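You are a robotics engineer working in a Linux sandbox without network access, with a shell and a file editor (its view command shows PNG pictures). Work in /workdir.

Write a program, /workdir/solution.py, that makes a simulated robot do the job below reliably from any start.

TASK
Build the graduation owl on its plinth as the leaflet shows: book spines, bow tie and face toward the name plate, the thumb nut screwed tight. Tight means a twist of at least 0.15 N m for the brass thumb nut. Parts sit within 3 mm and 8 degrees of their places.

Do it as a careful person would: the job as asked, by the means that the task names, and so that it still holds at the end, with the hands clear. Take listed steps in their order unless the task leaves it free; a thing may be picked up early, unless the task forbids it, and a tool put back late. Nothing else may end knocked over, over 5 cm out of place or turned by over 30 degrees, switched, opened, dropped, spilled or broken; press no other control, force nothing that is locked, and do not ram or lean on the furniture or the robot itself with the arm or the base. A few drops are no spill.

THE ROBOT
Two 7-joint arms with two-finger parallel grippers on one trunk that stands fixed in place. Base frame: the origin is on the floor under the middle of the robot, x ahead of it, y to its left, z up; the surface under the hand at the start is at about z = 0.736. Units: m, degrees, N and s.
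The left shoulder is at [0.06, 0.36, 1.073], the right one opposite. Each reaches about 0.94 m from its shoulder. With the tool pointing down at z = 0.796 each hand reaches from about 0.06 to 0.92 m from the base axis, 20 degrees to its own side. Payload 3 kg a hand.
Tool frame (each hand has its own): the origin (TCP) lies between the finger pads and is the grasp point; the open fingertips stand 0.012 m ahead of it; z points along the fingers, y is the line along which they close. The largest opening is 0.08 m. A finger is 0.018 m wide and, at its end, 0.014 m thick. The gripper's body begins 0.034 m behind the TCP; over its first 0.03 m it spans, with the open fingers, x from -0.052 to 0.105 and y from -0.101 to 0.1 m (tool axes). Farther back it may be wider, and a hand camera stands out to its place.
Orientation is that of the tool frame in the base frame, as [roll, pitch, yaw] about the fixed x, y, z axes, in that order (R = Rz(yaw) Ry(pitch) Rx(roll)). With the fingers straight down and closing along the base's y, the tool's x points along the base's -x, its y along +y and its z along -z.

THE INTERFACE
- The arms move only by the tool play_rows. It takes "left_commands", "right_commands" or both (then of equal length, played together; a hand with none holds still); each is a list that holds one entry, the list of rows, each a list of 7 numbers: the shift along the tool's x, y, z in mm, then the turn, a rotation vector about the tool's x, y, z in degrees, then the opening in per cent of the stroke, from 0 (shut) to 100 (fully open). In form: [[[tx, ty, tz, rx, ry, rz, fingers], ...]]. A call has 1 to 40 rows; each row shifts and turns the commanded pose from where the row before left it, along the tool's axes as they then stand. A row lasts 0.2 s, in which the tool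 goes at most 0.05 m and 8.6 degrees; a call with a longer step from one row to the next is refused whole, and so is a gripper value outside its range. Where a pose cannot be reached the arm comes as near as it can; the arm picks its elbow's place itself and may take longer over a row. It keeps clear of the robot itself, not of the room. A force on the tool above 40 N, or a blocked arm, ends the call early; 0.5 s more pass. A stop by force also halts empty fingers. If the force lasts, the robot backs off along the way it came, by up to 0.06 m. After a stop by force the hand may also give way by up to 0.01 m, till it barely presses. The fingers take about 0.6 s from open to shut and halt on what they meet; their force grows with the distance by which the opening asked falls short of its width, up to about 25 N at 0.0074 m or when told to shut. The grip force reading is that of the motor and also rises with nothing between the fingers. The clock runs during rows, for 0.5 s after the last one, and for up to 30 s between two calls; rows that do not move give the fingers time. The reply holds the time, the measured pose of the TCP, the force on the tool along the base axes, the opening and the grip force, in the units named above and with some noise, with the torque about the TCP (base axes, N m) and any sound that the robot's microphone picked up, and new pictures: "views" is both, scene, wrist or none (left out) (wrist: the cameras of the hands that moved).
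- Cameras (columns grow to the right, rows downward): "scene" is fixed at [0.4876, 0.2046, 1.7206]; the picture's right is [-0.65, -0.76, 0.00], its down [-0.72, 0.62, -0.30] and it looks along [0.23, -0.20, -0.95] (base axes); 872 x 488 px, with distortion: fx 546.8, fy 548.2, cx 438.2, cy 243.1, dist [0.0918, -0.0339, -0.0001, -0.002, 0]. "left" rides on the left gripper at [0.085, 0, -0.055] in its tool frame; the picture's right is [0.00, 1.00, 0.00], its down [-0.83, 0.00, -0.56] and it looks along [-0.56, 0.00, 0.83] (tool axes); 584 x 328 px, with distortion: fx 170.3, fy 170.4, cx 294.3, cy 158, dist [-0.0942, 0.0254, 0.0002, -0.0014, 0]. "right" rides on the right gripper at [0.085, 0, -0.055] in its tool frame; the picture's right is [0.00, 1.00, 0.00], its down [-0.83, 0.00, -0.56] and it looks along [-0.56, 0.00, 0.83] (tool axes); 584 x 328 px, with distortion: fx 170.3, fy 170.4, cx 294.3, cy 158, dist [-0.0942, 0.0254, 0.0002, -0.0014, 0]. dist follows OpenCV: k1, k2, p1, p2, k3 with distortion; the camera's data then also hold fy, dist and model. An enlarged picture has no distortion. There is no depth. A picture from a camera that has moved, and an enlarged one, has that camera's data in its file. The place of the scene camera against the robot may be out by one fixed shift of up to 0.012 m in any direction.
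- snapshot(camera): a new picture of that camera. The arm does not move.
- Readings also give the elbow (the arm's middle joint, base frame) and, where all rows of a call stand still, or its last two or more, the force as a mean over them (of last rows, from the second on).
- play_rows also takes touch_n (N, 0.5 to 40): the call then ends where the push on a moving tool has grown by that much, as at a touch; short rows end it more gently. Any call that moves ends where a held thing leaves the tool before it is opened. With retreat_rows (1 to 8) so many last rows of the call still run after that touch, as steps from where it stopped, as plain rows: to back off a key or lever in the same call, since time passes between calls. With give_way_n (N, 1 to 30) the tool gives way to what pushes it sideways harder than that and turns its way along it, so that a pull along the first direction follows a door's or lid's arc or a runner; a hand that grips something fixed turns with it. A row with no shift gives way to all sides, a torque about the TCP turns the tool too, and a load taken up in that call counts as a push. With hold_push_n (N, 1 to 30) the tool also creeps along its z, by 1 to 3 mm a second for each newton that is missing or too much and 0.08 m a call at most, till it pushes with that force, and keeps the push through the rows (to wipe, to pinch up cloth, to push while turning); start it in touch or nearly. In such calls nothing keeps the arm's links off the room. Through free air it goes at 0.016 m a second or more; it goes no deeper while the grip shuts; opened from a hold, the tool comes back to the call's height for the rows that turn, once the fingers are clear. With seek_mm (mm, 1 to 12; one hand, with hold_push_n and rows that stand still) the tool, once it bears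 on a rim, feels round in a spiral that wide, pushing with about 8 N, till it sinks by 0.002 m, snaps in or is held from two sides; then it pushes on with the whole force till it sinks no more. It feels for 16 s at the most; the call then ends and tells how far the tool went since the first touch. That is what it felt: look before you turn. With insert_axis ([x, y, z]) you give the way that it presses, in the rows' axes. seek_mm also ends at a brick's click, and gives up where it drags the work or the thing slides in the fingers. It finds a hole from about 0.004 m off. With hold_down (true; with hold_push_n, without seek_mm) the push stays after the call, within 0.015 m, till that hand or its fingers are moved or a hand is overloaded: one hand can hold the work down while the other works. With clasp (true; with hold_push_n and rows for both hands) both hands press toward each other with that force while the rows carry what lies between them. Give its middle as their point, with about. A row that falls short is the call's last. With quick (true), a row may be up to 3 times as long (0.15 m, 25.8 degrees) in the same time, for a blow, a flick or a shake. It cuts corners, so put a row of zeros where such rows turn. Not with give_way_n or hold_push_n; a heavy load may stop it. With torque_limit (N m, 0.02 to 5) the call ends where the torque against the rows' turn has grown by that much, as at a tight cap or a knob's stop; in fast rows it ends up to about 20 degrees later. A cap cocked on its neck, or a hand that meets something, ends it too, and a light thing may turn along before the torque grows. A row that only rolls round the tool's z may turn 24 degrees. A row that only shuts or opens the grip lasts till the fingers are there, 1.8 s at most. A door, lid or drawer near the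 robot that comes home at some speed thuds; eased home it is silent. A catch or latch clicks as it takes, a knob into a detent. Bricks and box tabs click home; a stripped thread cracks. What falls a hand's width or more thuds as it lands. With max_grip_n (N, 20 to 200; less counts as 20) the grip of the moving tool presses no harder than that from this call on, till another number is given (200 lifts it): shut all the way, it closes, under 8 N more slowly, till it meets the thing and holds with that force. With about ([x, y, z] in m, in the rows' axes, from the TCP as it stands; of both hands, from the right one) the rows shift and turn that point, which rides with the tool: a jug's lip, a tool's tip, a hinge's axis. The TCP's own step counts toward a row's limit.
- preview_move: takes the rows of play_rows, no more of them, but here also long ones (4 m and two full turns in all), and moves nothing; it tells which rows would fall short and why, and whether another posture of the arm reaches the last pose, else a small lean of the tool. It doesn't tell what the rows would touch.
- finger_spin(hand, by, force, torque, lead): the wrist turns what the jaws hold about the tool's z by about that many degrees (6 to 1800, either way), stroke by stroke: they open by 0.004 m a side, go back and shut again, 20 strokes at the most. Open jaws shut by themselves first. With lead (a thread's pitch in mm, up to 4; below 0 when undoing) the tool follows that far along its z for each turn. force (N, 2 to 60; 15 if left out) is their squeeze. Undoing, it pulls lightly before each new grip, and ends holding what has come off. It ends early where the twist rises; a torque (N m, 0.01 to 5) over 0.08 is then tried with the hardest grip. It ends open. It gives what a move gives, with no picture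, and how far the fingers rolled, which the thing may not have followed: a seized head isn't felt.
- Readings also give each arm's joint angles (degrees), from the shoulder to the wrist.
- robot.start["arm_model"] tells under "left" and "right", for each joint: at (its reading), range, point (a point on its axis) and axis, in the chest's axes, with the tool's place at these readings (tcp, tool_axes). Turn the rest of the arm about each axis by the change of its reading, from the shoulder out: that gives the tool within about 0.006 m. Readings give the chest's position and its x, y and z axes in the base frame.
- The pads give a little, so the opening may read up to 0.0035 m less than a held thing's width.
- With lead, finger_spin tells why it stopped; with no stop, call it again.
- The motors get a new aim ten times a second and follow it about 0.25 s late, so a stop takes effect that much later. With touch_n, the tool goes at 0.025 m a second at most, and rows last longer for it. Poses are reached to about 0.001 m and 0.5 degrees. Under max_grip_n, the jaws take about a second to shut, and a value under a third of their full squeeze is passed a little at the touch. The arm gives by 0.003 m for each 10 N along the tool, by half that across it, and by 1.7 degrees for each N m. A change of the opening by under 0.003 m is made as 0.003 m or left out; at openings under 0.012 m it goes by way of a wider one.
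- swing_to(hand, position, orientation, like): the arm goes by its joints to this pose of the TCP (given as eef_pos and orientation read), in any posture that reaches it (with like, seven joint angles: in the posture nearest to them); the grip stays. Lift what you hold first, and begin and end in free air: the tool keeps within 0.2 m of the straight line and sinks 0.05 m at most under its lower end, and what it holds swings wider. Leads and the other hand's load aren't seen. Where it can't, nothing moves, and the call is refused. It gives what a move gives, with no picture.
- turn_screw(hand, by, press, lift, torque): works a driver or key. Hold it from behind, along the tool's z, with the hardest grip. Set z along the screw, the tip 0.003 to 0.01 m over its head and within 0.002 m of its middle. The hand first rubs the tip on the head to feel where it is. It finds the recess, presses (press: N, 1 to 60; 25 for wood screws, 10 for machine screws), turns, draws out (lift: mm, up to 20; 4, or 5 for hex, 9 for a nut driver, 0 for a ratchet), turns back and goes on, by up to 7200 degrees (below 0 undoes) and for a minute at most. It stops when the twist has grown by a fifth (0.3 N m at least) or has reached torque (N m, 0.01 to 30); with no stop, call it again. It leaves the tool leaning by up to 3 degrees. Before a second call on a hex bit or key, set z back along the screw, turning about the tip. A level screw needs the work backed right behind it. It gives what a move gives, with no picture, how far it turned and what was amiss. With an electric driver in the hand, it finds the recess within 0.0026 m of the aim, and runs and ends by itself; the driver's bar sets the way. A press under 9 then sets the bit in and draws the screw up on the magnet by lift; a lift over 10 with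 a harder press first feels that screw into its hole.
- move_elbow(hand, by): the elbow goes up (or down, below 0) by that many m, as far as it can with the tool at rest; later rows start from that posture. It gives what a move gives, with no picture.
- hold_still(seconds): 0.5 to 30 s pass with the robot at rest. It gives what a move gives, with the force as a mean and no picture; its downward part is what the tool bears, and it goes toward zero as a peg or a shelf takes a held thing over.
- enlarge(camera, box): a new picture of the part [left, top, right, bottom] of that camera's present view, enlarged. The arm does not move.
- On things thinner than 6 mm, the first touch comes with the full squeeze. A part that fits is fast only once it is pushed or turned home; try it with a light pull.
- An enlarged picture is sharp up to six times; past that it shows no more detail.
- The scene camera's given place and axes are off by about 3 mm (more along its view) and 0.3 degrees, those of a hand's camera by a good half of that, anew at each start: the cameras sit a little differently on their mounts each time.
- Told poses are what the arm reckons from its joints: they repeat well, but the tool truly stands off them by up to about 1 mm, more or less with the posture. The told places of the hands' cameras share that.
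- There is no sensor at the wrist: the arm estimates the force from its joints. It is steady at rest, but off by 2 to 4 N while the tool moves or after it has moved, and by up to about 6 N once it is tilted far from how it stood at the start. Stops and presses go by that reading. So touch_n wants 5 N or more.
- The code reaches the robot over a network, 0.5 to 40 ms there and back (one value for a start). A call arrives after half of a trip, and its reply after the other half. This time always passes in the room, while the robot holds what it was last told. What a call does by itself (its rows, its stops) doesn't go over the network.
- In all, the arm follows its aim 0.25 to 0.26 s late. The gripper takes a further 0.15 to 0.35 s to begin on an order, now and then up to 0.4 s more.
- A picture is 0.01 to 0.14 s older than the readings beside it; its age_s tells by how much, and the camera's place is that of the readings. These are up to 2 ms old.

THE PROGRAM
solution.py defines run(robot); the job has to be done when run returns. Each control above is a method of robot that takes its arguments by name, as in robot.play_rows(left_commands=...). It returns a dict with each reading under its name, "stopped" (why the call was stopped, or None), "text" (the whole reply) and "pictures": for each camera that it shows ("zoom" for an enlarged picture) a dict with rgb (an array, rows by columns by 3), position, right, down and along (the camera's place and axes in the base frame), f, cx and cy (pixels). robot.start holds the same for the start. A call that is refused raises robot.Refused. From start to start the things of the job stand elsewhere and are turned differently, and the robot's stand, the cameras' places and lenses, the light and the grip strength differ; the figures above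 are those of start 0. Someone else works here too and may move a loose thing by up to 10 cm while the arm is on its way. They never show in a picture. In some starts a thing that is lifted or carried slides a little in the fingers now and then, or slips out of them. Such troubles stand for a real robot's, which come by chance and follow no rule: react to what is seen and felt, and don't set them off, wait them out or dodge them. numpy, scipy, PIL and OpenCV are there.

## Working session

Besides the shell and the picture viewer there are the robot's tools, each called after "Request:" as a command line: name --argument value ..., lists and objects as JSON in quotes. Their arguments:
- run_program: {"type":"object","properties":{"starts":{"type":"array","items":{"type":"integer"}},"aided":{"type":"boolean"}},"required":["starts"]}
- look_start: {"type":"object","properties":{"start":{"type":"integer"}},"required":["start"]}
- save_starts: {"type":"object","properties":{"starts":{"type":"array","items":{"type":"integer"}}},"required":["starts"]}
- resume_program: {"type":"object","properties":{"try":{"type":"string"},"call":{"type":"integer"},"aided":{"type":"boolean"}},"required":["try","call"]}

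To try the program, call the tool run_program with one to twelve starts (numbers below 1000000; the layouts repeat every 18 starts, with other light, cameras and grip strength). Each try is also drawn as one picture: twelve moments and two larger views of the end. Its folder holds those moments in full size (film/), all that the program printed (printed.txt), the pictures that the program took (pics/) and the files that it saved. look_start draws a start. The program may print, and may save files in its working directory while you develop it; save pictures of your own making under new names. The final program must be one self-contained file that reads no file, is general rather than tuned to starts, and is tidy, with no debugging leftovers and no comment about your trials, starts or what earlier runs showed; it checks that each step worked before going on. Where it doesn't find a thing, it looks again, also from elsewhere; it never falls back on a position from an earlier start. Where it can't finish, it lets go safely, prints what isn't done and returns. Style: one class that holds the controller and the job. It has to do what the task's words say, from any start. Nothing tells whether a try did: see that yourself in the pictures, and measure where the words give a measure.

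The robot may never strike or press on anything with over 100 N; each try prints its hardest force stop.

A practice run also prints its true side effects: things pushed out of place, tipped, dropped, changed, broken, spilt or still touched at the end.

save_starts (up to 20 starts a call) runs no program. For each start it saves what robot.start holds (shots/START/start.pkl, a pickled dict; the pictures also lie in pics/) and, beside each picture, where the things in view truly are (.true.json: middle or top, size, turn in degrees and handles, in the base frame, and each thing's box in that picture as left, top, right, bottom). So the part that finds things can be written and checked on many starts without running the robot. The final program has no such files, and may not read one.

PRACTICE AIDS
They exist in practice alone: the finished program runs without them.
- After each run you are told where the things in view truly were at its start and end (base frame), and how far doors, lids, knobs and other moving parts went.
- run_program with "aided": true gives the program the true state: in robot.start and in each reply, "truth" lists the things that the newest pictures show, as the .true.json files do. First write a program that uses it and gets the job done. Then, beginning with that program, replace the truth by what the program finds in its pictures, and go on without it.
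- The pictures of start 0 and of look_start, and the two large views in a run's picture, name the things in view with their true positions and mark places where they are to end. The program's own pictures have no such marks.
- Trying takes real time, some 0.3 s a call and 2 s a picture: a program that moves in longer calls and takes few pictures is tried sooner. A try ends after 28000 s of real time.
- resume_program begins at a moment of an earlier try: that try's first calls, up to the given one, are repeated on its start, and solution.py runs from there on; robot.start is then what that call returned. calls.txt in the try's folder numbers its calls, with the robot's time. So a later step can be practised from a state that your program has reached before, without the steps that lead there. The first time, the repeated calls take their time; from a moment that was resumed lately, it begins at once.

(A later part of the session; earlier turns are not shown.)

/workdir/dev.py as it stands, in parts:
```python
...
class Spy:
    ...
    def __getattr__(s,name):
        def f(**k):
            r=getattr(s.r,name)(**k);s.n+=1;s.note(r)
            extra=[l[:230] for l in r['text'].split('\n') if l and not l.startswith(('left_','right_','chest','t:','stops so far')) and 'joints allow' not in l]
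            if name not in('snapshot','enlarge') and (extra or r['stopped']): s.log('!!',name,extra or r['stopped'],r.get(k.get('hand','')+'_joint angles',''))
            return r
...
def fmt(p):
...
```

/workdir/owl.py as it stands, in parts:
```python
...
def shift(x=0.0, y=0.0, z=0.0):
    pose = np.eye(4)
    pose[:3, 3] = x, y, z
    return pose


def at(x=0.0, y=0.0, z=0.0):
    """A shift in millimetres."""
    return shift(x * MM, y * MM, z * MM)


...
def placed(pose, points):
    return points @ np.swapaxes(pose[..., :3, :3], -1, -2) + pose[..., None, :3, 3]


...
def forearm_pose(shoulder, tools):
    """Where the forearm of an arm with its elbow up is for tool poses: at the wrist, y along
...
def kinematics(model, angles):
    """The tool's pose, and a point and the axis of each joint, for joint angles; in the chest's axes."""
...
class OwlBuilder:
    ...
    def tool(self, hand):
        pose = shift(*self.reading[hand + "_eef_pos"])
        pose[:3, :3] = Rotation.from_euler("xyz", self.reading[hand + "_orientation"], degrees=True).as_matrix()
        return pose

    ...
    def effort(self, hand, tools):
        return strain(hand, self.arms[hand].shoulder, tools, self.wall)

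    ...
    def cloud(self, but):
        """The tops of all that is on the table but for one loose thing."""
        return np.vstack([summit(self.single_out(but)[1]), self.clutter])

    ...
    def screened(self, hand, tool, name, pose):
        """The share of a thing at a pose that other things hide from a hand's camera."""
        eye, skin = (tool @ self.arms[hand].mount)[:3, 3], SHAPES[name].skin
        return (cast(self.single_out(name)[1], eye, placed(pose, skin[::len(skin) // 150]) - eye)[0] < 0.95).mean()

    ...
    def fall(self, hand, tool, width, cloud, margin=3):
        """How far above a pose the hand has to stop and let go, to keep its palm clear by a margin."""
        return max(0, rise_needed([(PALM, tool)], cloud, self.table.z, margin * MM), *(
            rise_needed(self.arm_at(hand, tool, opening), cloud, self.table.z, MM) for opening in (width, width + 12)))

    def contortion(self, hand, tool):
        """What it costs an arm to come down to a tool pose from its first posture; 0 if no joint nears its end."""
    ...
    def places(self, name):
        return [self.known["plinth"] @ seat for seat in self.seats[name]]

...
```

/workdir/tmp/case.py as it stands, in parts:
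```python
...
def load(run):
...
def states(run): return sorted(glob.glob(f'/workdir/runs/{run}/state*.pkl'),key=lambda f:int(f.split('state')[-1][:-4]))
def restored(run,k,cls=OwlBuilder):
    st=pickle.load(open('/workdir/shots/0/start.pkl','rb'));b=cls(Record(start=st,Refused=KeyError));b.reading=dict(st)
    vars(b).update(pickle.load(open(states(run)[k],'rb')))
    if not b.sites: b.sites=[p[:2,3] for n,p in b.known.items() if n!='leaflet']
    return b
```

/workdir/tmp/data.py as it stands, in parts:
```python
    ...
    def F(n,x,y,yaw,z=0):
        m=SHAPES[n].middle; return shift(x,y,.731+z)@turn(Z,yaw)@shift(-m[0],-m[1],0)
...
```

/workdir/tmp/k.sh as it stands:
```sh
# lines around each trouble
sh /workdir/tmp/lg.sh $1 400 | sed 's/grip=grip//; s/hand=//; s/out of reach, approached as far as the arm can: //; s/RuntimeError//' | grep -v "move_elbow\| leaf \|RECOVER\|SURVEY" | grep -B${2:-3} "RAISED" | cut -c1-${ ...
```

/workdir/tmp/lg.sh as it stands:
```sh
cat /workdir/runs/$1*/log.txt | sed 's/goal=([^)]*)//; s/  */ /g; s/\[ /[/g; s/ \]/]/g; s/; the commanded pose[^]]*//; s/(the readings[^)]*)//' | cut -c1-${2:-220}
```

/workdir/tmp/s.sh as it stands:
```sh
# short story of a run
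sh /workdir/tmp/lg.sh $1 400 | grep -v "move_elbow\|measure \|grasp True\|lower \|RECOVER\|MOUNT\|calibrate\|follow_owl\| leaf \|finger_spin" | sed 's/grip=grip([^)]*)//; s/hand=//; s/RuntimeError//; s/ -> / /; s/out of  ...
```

View /workdir/runs/031_start1/film.png

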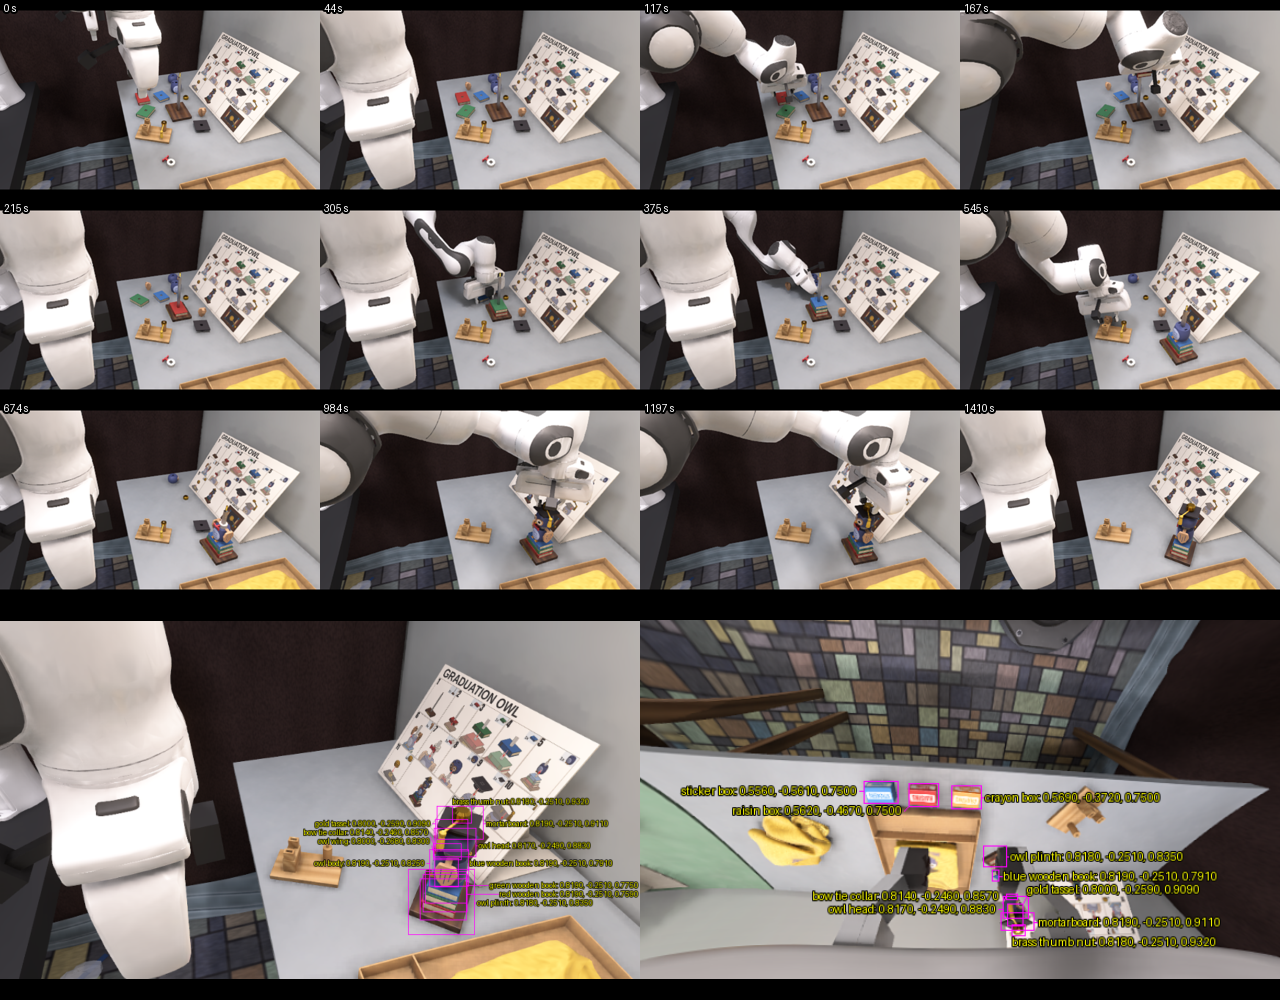

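```bash
cd /workdir; pkill -f sim.py; sed -i 's/grep -v "move_elbow/grep -v "plan plinth\\|move_elbow/' tmp/s.sh; sh tmp/lg.sh 031_start1 200 | awk '$1>=124 && $1<=142' | grep -v "^ *[0-9]* [0-9]* plan"; sh tmp/k.sh 031_start2 5 210 | head -70
```

```text
 124 152 grasp True #9 q1.57 moved [-0.3 -0.5 0.3 -0.2 0.7 -0.5] (808.6,-245.1,756.7 y120.9 t0.7) err[-0.3 -0.2 -0.3 y-0 T0] op55.4
 124 152 MOUNT (761.9,-4.5,750.7 y-93.9 t0.0)
 126 160 !! move_elbow ['right hand out of reach, approached as far as the arm can: row 1'] [7.6, 49.8, 28.1, 69.1, 9.9, 48.7, -67.7]
 132 163 measure plinth #10 q1.66 (762.5,-5.8,737.0 y-94.1 t0.3) moved [0.6 -1.3 0.3 -0.3 -0.1 -0.2] err[-1.1 -1.3 0.5 y-0 T0]
 133 163 grasp False #11 q0.94 moved [3.7 0.4 3.9 -0.1 7.1 -0.5] (687.4,36.9,958.2 y-93.5 t7.1) err[-0.5 -1.1 -5.9 y1 T1] op55.4
 135 166 grasp True #12 q0.91 moved [-0.2 0.3 -0.2 0.1 -0.5 0.2] (761.6,-5.5,943.7 y-94.6 t0.1) err[-0.4 0.4 -5.3 y0 T7] op55.4
 137 170 lower 156.00 -> 155.54 3s
 138 170 grasp True #13 q1.01 moved [0. -0.1 0. -0.1 0.1 -0.] (762.5,-5.2,906.5 y-94.1 t0.6) err[-0.5 -0.1 -5.5 y-0 T7] op55.4
 139 171 !! play_rows ["stopped in row 1 (right hand): the force on the tool changed by as much as was asked] 
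 139 171 follow FAILED right (760.7,-38.2,919.6 y-95.0 t141.3) aim (760.2,-38.2,771.7 y-94.9 t140.8) [-6.0, 49.0, 33.9, 84.0, 17.9, 39.8, -83.2] [1.0, 0.1, 0.9]
 139 171 lower 2.02 -> 149.65 2s
 140 172 !! play_rows ['heard: thud'] 
 142 174 measure red book #14 q1.74 (763.2,-5.1,751.0 y-94.7 t0.6) moved [0.7 0.6 0. -0.2 -0.3 -0.6] err[0.2 -1.0 0.0 y0 T0]
 142 174 ADD green book
 65 71 MOUNT (775.5,241.6,754.5 y92.7 t0.0)
 71 77 measure plinth #6 q1.74 (776.0,243.6,740.0 y92.9 t0.3) moved [0.4 2. -0.5 0.2 0.2 0.1] err[0.7 0.3 -0.5 y-0 T0]
 72 77 grasp True #7 q1.62 moved [0.2 0.1 0.4 -0. 0. 0.] (702.2,199.6,967.5 y92.7 t0.1) err[-0.8 0.6 0.5 y-0 T0] op55.4
 74 80 grasp True #8 q1.45 moved [-0.3 0. -0.3 -0. 0.1 -0.] (776.1,244.0,947.2 y93.0 t0.3) err[0.1 -0.0 0.2 y-0 T0] op55.4
 76 83 !! play_rows ['heard: thud', 'stopped in row 2 (left hand): the held thing left the tool] 
 76 83 RAISED ('the red book has slipped out of the hand') ['lower:1592', 'follow:1071']
--
 253 326 grasp True #49 q1.23 moved [0.1 -0.9 -0.2 -0.4 0.5 -1.2] (604.2,64.2,774.3 y100.8 t5.1) err[-0.8 0.6 0.1 y-0 T5] op34.5
 253 326 plan wing -> cost=0.72 left (z[-0.7 0. -0.7] x[0.7 -0. -0.7] at[4.7 -0.5 32.4]) last=True 0s
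 253 326 MOUNT (582.5,410.0,811.1 y90.0 t0.0)
 254 331 !! play_rows ['the left forearm leant on something, up to 74 N', 'hardest press of base, trunk or arm so far: 73 N', 'stopped in row 13 (left hand): the arm was blocked] 
 254 331 follow FAILED left (587.1,282.3,981.6 y90.3 t136.0) aim (583.0,354.7,930.7 y88.3 t137.2) [-83.1, 49.4, 84.5, 131.1, -7.5, 42.7, -85.3] [-1.2, 1.9, -0.2]
 254 331 RAISED ('the left hand did not get there (stopped in row 13 (left hand): the arm was blocked]
--
 341 421 !! play_rows ['hardest press of base, trunk or arm so far: 73 N'] 
 343 424 !! play_rows ['hardest press of base, trunk or arm so far: 73 N'] 
 344 424 measure second wing #64 q1.44 (605.2,64.5,755.0 y100.3 t5.6) moved [-0.4 -0. 0.6 -0. 0.1 -0.1] err[0.0 0.1 0.9 y0 T5]
 345 426 !! play_rows ['the left wrist leant on something, up to 32 N', 'hardest press of base, trunk or arm so far: 73 N'] 
 345 426 follow FAILED left (604.1,67.7,790.1 y-84.7 t96.2) aim (603.6,73.2,784.5 y-80.6 t96.4) [-143.0, -50.9, 154.2, 115.1, 122.2, 92.1, 24.0] [-1.3, 0.1, 2.0]
 345 426 RAISED ('the left hand did not get there (out of reach)') ['add:1790', 'bring:1767', 'pick:1576', 'approach:1571', 'reach:1076']
--
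 476 579 MOUNT (583.9,384.3,906.6 y-0.7 t0.2)
 477 584 !! play_rows ['hardest press of base, trunk or arm so far: 73 N'] 
 480 586 !! play_rows ['hardest press of base, trunk or arm so far: 73 N'] 
 482 586 measure plinth #93 q1.83 (583.4,384.8,740.5 y88.9 t0.2) moved [-0.8 0.1 -0.2 0. 0.1 -0.4] err[0.8 0.4 -0.0 y-0 T0]
 483 586 grasp FAIL #94 q-0.07 moved [0. 0. 0. 0. 0. 0.] (510.9,342.2,967.2 y-0.6 t0.2) err[-0.1 1.2 0.2 y-1 T0] op55.4
 483 586 RAISED ('the mortarboard has turned in the hand') ['mount:1713', 'insert:1626', 'sight:1437', 'check_grasp:1413']
--
 545 649 !! play_rows ['hardest press of base, trunk or arm so far: 73 N'] 
 547 649 measure plinth #99 q1.32 (583.1,384.6,740.9 y89.4 t0.2) moved [-0.4 0.9 0.5 -0. 0.1 1.1] err[0.7 0.3 0.4 y0 T0]
 548 649 grasp True #100 q1.27 moved [0.2 0.5 -0.3 -0.1 -0.5 0.1] (498.9,382.7,967.9 y88.3 t0.3) err[-0.1 0.7 0.9 y-1 T0] op55.1
 549 652 !! play_rows ['hardest press of base, trunk or arm so far: 73 N'] 
 550 652 grasp FAIL #101 q0.18 moved [0. 0. 0. 0. -0. 0.] (583.5,384.1,947.9 y89.3 t0.1) err[0.5 1.1 0.9 y-1 T1] op55.1
 550 652 RAISED ('the mortarboard has turned in the hand') ['mount:1713', 'insert:1628', 'hover:1599', 'check_grasp:1413']
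--
 597 689 !! play_rows ['hardest press of base, trunk or arm so far: 73 N'] 
 598 693 !! play_rows ['hardest press of base, trunk or arm so far: 73 N'] 
 600 693 measure mortarboard #103 q1.35 (659.1,175.8,741.6 y-0.6 t0.0) moved [0.8 2.4 0.8 -0. 0. -0.4] err[0.1 0.8 0.6 y-1 T0]
 601 696 !! play_rows ['hardest press of base, trunk or arm so far: 73 N'] 
 602 696 measure mortarboard #104 q0.66 (659.1,175.8,741.6 y-0.6 t0.0) moved [0. 0. 0. -0. 0. -0.] err[80.1 23.8 0.6 y-3 T0]
 602 696 RAISED ('the mortarboard is not where it was') ['add:1790', 'bring:1767', 'pick:1576', 'approach:1566', 'measure:1373']
```

```bash
cd /workdir; sed -i "s/'stops so far'))/'stops so far','hardest press'))/" dev.py; sed -i 's#log.txt | sed#log.txt | grep -v "play_rows \\[.hardest" | sed#' tmp/lg.sh; grep -h leant runs/0*/log.txt | cut -c1-100 | head -20; sh tmp/s.sh 031_start2 170| awk '$1>=190 && $1<=420'; sh tmp/s.sh 031_start8 170 | awk '$1>=230' | grep -v PUT_DOWN
```

```text
 463  606  !! play_rows ['the left wrist leant on something, up to 7 N'] 
 464  608  !! play_rows ['the left wrist leant on something, up to 9 N'] 
 465  609  !! play_rows ['the left wrist leant on something, up to 8 N'] 
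 466  611  !! play_rows ['the left wrist leant on something, up to 8 N'] 
 270  353  !! play_rows ['the left wrist leant on something, up to 6 N'] 
 271  355  !! play_rows ['the left wrist leant on something, up to 7 N'] 
 254  331   !! play_rows ['the left forearm leant on something, up to 74 N', 'hardest press of base,
 255  337  !! play_rows ['the left forearm leant on something, up to 30 N', 'hardest press of base, 
 345  426  !! play_rows ['the left wrist leant on something, up to 32 N', 'hardest press of base, tr
 346  428  !! play_rows ['the left wrist leant on something, up to 30 N', 'hardest press of base, tr
 565  754  !! play_rows ['the left forearm leant on something, up to 45 N', 'hardest press of base, 
 566  756  !! play_rows ['the left forearm leant on something, up to 11 N', 'hardest press of base, 
 195 218 grasp False #32 q1.23 moved [-1. -0. 2.6 -2.5 -0.3 2.6] (777.3,244.7,946.5 y89.4 t0.2) err[0.5 -0.3 0.5 y1 T1] op52.8
 204 231 plan wing cost=10.85 left  last=False 2s
 204 231 plan wing cost=20.49 left  last=False 3s
 204 231 plan second wing cost=inf 1s
 204 231 plan second wing cost=inf 1s
 204 231 SHIFT_TO plinth ..
 214 274 PUT_DOWN (582.5,377.5,740.7 y90.0 t0.0)
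 220 282 BRING_IN_REACH done [161, 51, 41, 53, 43, 42, 54, 41, 158, 162, 46]
 220 282 ADD wing
 220 282 plan wing cost=11.57 left  last=False 3s
 230 298 plan wing cost=10.44 left  last=False 1s
 230 298 PUT_DOWN (604.6,65.7,755.1 y100.1 t0.0)
 243 314 plan wing cost=3.44 left  last=True 1s
 253 326 plan wing cost=0.72 left  last=True 0s
 254 331 !! play_rows ['the left forearm leant on something, up to 74 N', 'hardest press of base, trunk or arm so far: 73 N', 'stopped in row 13 (left hand): the arm was 
 254 331 follow FAILED left (587.1,282.3,981.6 y90.3 t136.0) aim (583.0,354.7,930.7 y88.3 t137.2) [-83.1, 49.4, 84.5, 131.1, -7.5, 42.7, -85.3] [-1.2, 1.9, -0.2]
 254 331 RAISED ('the left hand did not get there (stopped in row 13 (left hand): the arm was blocked]
 254 331 SURVEY wing
 255 337 !! play_rows ['the left forearm leant on something, up to 30 N', 'hardest press of base, trunk or arm so far: 73 N'] 
 288 349 identify 2s z0.7407 wall0.75 doubt [] missing [] #50 q1.24
 288 349 ADD wing
 288 349 plan wing cost=0.73 left  last=True 0s
 306 373 ADD second wing
 306 373 plan second wing cost=12.05 left  last=False 1s
 320 391 plan second wing cost=10.54 left  last=False 0s
 320 391 PUT_DOWN (603.8,65.9,755.7 y100.4 t0.0)
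 337 412 plan second wing cost=3.01 left  last=True 0s
 345 426 !! play_rows ['the left wrist leant on something, up to 32 N', 'hardest press of base, trunk or arm so far: 73 N'] 
 345 426 follow FAILED left (604.1,67.7,790.1 y-84.7 t96.2) aim (603.6,73.2,784.5 y-80.6 t96.4) [-143.0, -50.9, 154.2, 115.1, 122.2, 92.1, 24.0] [-1.3, 0.1, 2.0]
 345 426 RAISED ('the left hand did not get there (out of reach)') ['add:1790', 'bring:1767', 'pick:1576', 'approach:1571', 'reach:1076']
 346 428 !! play_rows ['the left wrist leant on something, up to 30 N', 'hardest press of base, trunk or arm so far: 73 N'] 
 346 428 follow FAILED left (603.3,72.7,834.7 y-80.7 t96.5) aim (604.1,67.7,840.1 y-84.7 t96.2) [-134.6, -46.8, 145.1, 119.9, 123.9, 94.5, 28.7] [-0.1, -0.3, 1.3]
 346 428 SURVEY second wing
 389 452 identify 2s z0.7407 wall0.75 doubt [] missing [] #65 q1.18
 389 452 ADD second wing
 389 452 plan second wing cost=3.96 left  last=True 1s
 400 473 plan second wing cost=1.15 left  last=True 0s
 414 494 ADD collar
 414 494 plan collar cost=0.83 left  last=True 0s
 241 303 plan wing cost=14.07 left  last=False 1s
 241 303 plan wing cost=41.97 left  last=False 1s
 241 303 plan second wing cost=14.32 right  last=False 1s
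 241 303 plan second wing cost=41.13 right  last=False 2s
 241 303 SHIFT_TO plinth ..
 257 354 BRING_IN_REACH done [202, 170, 173, 52, 164, 54, 169, 152, 60, 168, 66]
 257 354 ADD wing
 257 354 plan wing cost=9.30 left  last=True 1s
 267 368 plan wing cost=21.91 left  last=False 2s
 280 384 plan wing cost=12.96 left  last=True 1s
 290 396 plan wing cost=24.83 left  last=False 2s
 303 416 plan wing cost=16.51 left  last=True 1s
 313 428 plan wing cost=24.72 left  last=False 1s
 326 444 plan wing cost=19.49 left  last=True 1s
 336 456 plan wing cost=24.66 left  last=False 2s
 349 471 plan wing cost=22.56 left  last=True 1s
 359 483 plan wing cost=24.89 left  last=False 1s
 372 498 plan wing cost=25.63 left  last=True 1s
 382 511 plan wing cost=24.95 left  last=False 1s
 395 526 plan wing cost=28.54 left  last=True 1s
 405 538 plan wing cost=24.79 left  last=False 1s
 418 553 RAISED ('the wing could not be gripped well') ['add:1790', 'bring:1772']
 419 555 SURVEY wing
 460 575 identify 2s z0.7447 wall0.69 doubt [] missing [] #99 q0.97
 460 575 ADD wing
 460 575 plan wing cost=48.68 left  last=True 1s
 460 575 CLEAR_WAY wing
 460 575 plan wing cost=48.68 left  last=True 1s
 460 575 SHIFT_TO plinth ..
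 477 630 BRING_IN_REACH done [89, 49, 145, 162, 46, 143, 49, 50, 51, 160, 142]
 477 630 plan wing cost=2.49 left  last=True 0s
 487 645 plan wing cost=0.18 left  last=True 0s
 496 657 !! play_rows ["stopped in row 2 (left hand): the force on the tool changed by as much as was asked] 
 496 657 follow FAILED left (689.3,393.6,860.0 y45.2 t136.2) aim (688.5,393.0,853.7 y45.0 t136.2) [-10.6, 53.4, -0.2, 68.4, 23.4, 96.1, -151.2] [0.6, -2.1, 2.4]
 511 673 ADD second wing
 511 673 plan second wing cost=9.66 left  last=True 1s
 521 689 plan second wing cost=13.61 left  last=False 1s
 535 711 plan second wing cost=4.41 left  last=True 0s
 545 724 plan second wing cost=2.53 left  last=True 0s
 559 745 ADD collar
 559 745 plan collar cost=0.99 left  last=True 0s
 565 754 !! play_rows ['the left forearm leant on something, up to 45 N', 'hardest press of base, trunk or arm so far: 44 N', 'stopped in row 3 (left hand): the arm was b
 565 754 follow FAILED left (806.4,6.4,779.2 y18.6 t136.5) aim (803.8,10.5,762.5 y17.9 t137.0) [55.3, 75.9, -41.9, 69.3, 3.0, 19.1, -114.0] [-0.2, 0.8, 0.7]
 565 754 RAISED ('the left hand did not get there (stopped in row 3 (left hand): the arm was blocked (forearm on something outside)]
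 566 756 !! play_rows ['the left forearm leant on something, up to 11 N', 'hardest press of base, trunk or arm so far: 44 N'] 
 566 756 SURVEY collar
 611 783 RAISED KeyError('plinth') ['survey:1256', 'identify:1273', 'note:1223']
 611 783 END real 988 built 6
```

View /workdir/runs/031_start2/film.png

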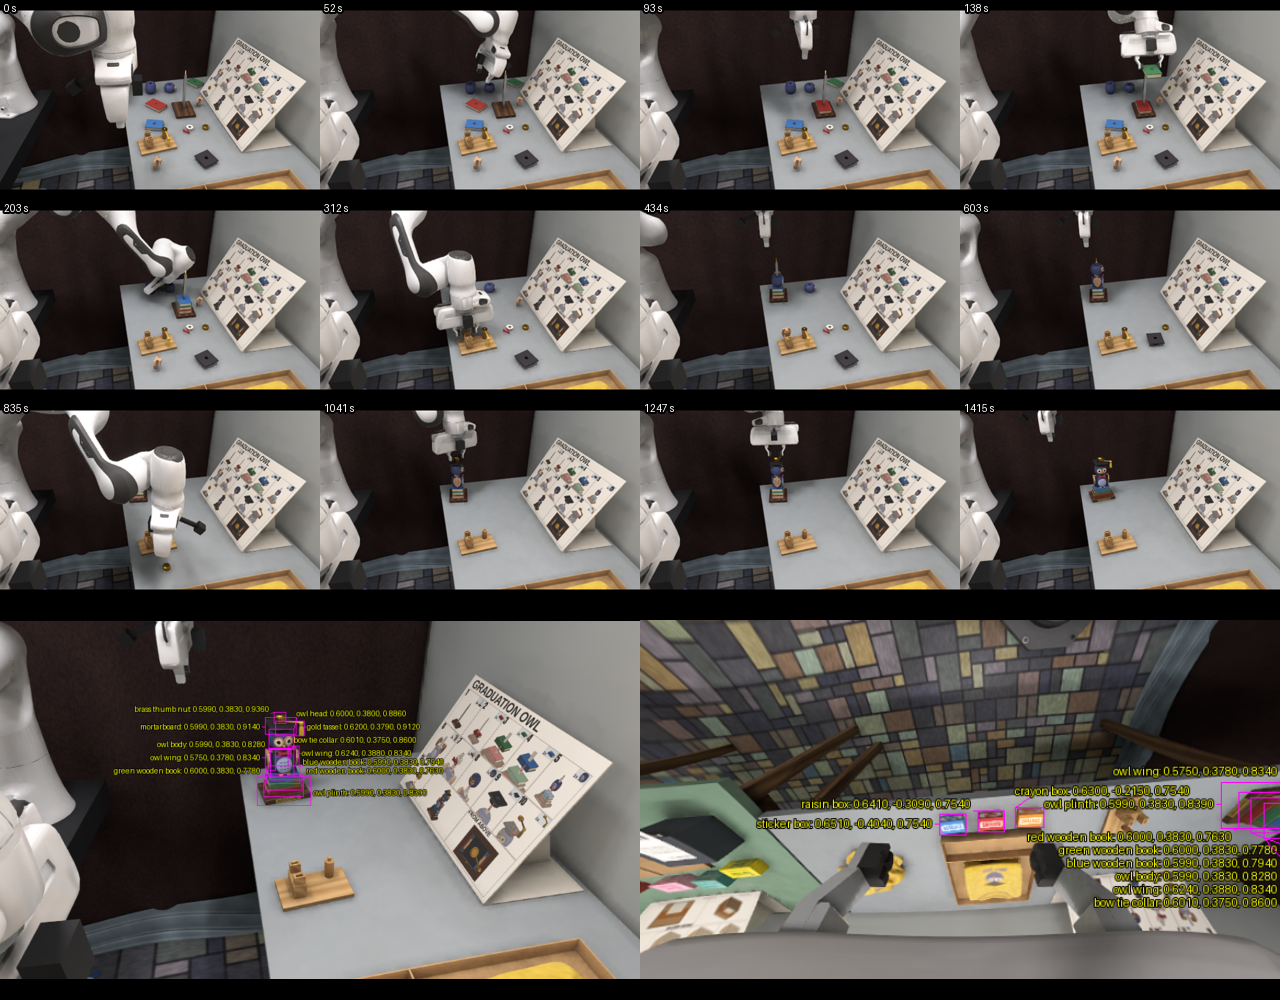

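```bash
cd /workdir; ls runs/031_start2; sed -n 252,256p runs/031_start2/calls.txt | cut -c1-400; cd tmp; cat > t23.py <<'E'
from case import *
st=pickle.load(open('/workdir/shots/0/start.pkl','rb'));m=st['arm_model']['left'];print(m['range'])
np.set_printoptions(precision=3,suppress=True,linewidth=200)
for q in([-83.1, 49.4, 84.5, 131.1, -7.5, 42.7, -85.3],[-143.0, -50.9, 154.2, 115.1, 122.2, 92.1, 24.0],[55.3, 75.9, -41.9, 69.3, 3.0, 19.1, -114.0]):
    t,p,a=kinematics(m,np.array(q));C=shift(*st['chest position']);p=placed(C,p)
    print('elbow',p[2],p[3],'wrist',p[4],'hub',p[6],'tcp',(C@t)[:3,3]);F=forearm_pose(p[1],C@t);print('   model wrist',F[:3,3],'far end',placed(F,np.array([[0,0,-.39]])))
E
python t23.py; grep -h "calibrate\|identify" ../runs/031_start[28]/log.txt | cut -c1-70 | grep wall | uniq | head -3
```

```text
calls.txt
cases.pkl
film
film.png
log.txt
ov
pics
printed.txt
solution.py
state0.pkl
state124.pkl
state150.pkl
state176.pkl
state204.pkl
state220.pkl
state306.pkl
state414.pkl
state440.pkl
state466.pkl
state55.pkl
state679.pkl
state709.pkl
252 326.4 s play_rows
253 326.4 s enlarge
254 331.0 s play_rows
255 336.9 s play_rows
256 336.9 s enlarge
[[-164.0, 164.0], [-99.0, 99.0], [-164.0, 164.0], [6.0, 174.0], [-164.0, 164.0], [-33.0, 179.0], [-209.0, 119.0]]
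elbow [0.089 0.598 1.279] [0.171 0.593 1.273] wrist [0.496 0.43  1.124] hub [0.585 0.352 1.053] tcp [0.587 0.283 0.981]
   model wrist [0.509 0.391 1.162] far end [[0.235 0.372 1.439]]
elbow [0.256 0.212 1.272] [0.315 0.213 1.215] wrist [0.534 0.256 0.892] hub [0.587 0.166 0.801] tcp [0.604 0.068 0.79 ]
   model wrist [0.542 0.257 0.895] far end [[0.414 0.284 1.263]]
elbow [0.234 0.108 1.15 ] [0.288 0.127 1.091] wrist [0.621 0.034 0.904] hub [ 0.741 -0.013  0.853] tcp [0.807 0.006 0.78 ]
   model wrist [0.627 0.04  0.911] far end [[0.388 0.175 1.188]]
  50   29  identify 15s z0.7416 wall0.55 doubt [] missing [] #1 q1.41
 119  106  identify 2s z0.7405 wall0.75 doubt ['plinth'] missing [] #9
 288  349  identify 2s z0.7407 wall0.75 doubt [] missing [] #50 q1.24
```

```bash
cd /workdir; sh tmp/lg.sh 031_start8 200 | awk '$1>=241 && $1<=290' | grep -v "plan plinth\|measure\|lower"; ls runs/031_start8/*.pkl; cd tmp; cat > t24.py <<'E'
from case import *
from dev import fmt
run='031_start8';D=load(run);b=restored(run,[i for i,f in enumerate(states(run)) if 'state257' in f][0])
G=[c for c in D['cases'] if c['kind']=='grasp' and c['name']=='wing']
for c in G[:1]+G[4:5]:
    b.known=dict(c['known']);b.held=h=Record(**c['held']);goal=b.places('wing')[0];tool=goal@inv(h.pose);cloud=b.cloud('wing')
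    print(c['k'],fmt(goal),tool[:3,2],tool[:3,0],b.effort(h.hand,tool),b.effort(h.hand,at(z=130)@tool),b.fall(h.hand,tool,36,cloud),b.contortion(h.hand,tool),b.screened(h.hand,at(z=20)@tool,'wing',at(z=20)@goal))
E
python t24.py
```

```text
 241 303 plan wing -> cost=14.07 hand=left grip=grip(z[-0.3 0. -1.] x[-1. 0. 0.3] at[1.2 0. 33.2]) last=False 1s
 241 303 plan wing -> cost=41.97 hand=left grip=grip(z[-0.3 0. -1.] x[-1. 0. 0.3] at[1.2 0. 33.2]) last=False 1s
 241 303 plan second wing -> cost=14.32 hand=right grip=grip(z[-0.1 0. -1.] x[-1. 0. 0.1] at[0.4 0. 33.4]) last=False 1s
 241 303 plan second wing -> cost=41.13 hand=right grip=grip(z[-0.1 0. -1.] x[1. -0. -0.1] at[0.4 -0. 33.4]) last=False 2s
 241 303 SHIFT_TO plinth ..
 251 345 grasp True #48 q1.48 moved [-0.5 -0.1 0.2 0. 0. 0.1] (780.0,122.6,764.8 y105.4 t0.5) err[0.1 0.9 -0.7 y0 T0] op9.9
 251 345 PUT_DOWN (787.5,390.0,744.7 y75.0 t0.0)
 253 348 grasp True #49 q1.34 moved [-0.1 0.1 -0.2 -0.1 -0.2 -0.1] (787.2,389.7,759.0 y74.9 t0.3) err[-0.5 0.1 -0.5 y-0 T0] op9.9
 257 354 BRING_IN_REACH done [202, 170, 173, 52, 164, 54, 169, 152, 60, 168, 66]
 257 354 ADD wing
 257 354 plan wing -> cost=9.30 hand=left grip=grip(z[-0.3 -0.2 -0.9] x[-1. 0.1 0.3] at[1.2 1. 33.1]) last=True 1s
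 267 368 grasp True #52 q1.61 moved [0.3 0.6 -0.9 -0.5 0.5 -0.4] (669.0,78.8,765.0 y-87.8 t0.8) err[-0.5 0.4 -0.6 y0 T1] op34.1
 267 368 plan wing -> cost=21.91 hand=left grip=grip(z[-0.3 -0.3 -0.9] x[-1. 0.1 0.3] at[0.5 0.7 32.7]) last=False 2s
 267 368 PUT_DOWN (598.6,-36.1,759.1 y-96.5 t0.0)
 272 374 grasp True #54 q1.50 moved [-0.1 0.1 -0.3 -0.1 0.1 -0.1] (633.0,-36.6,797.1 y-96.6 t0.2) err[-0.3 0.1 0.5 y0 T0] op34.1
 274 376 grasp True #55 q1.31 moved [0.1 -0.3 0.5 0.1 0.1 0.] (599.0,-33.4,783.7 y-97.1 t0.3) err[-1.2 0.2 0.1 y-0 T0] op34.1
 277 379 grasp True #56 q0.89 moved [0. -0. 0. -0.2 -0.1 0.] (599.5,-34.5,766.1 y-97.1 t0.2) err[-0.6 0.3 -0.5 y-0 T1] op34.1
 280 384 plan wing -> cost=12.96 hand=left grip=grip(z[-0.3 -0.2 -0.9] x[-1. 0.1 0.3] at[1.2 1. 33.1]) last=True 1s
 290 396 grasp True #59 q1.32 moved [-0.4 -0.2 0.6 -0.3 0.2 0.3] (601.1,-31.0,779.0 y-97.0 t5.9) err[-0.9 0.5 -0.1 y-0 T6] op34.1
 290 396 plan wing -> cost=24.83 hand=left grip=grip(z[-0.3 -0.3 -0.9] x[-1. 0.1 0.3] at[0.9 1.6 33.9]) last=False 2s
 290 396 PUT_DOWN (607.5,30.2,760.0 y82.9 t0.1)
runs/031_start8/cases.pkl
runs/031_start8/state0.pkl
runs/031_start8/state141.pkl
runs/031_start8/state215.pkl
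runs/031_start8/state241.pkl
runs/031_start8/state257.pkl
runs/031_start8/state511.pkl
runs/031_start8/state55.pkl
runs/031_start8/state559.pkl
runs/031_start8/state71.pkl
runs/031_start8/state99.pkl
52 (795.9,421.4,815.1 y75.0 t0.0) [ 0.2 -0.4 -0.9] [-0.3 -0.9  0.3] 0.0 0.0 0.015110713995708465 0 0.40131578947368424
59 (795.9,421.4,815.1 y75.0 t0.0) [ 0.2 -0.4 -0.9] [-0.3 -0.9  0.3] 0.0 0.0 0.013477661680002657 0 0.39473684210526316
```

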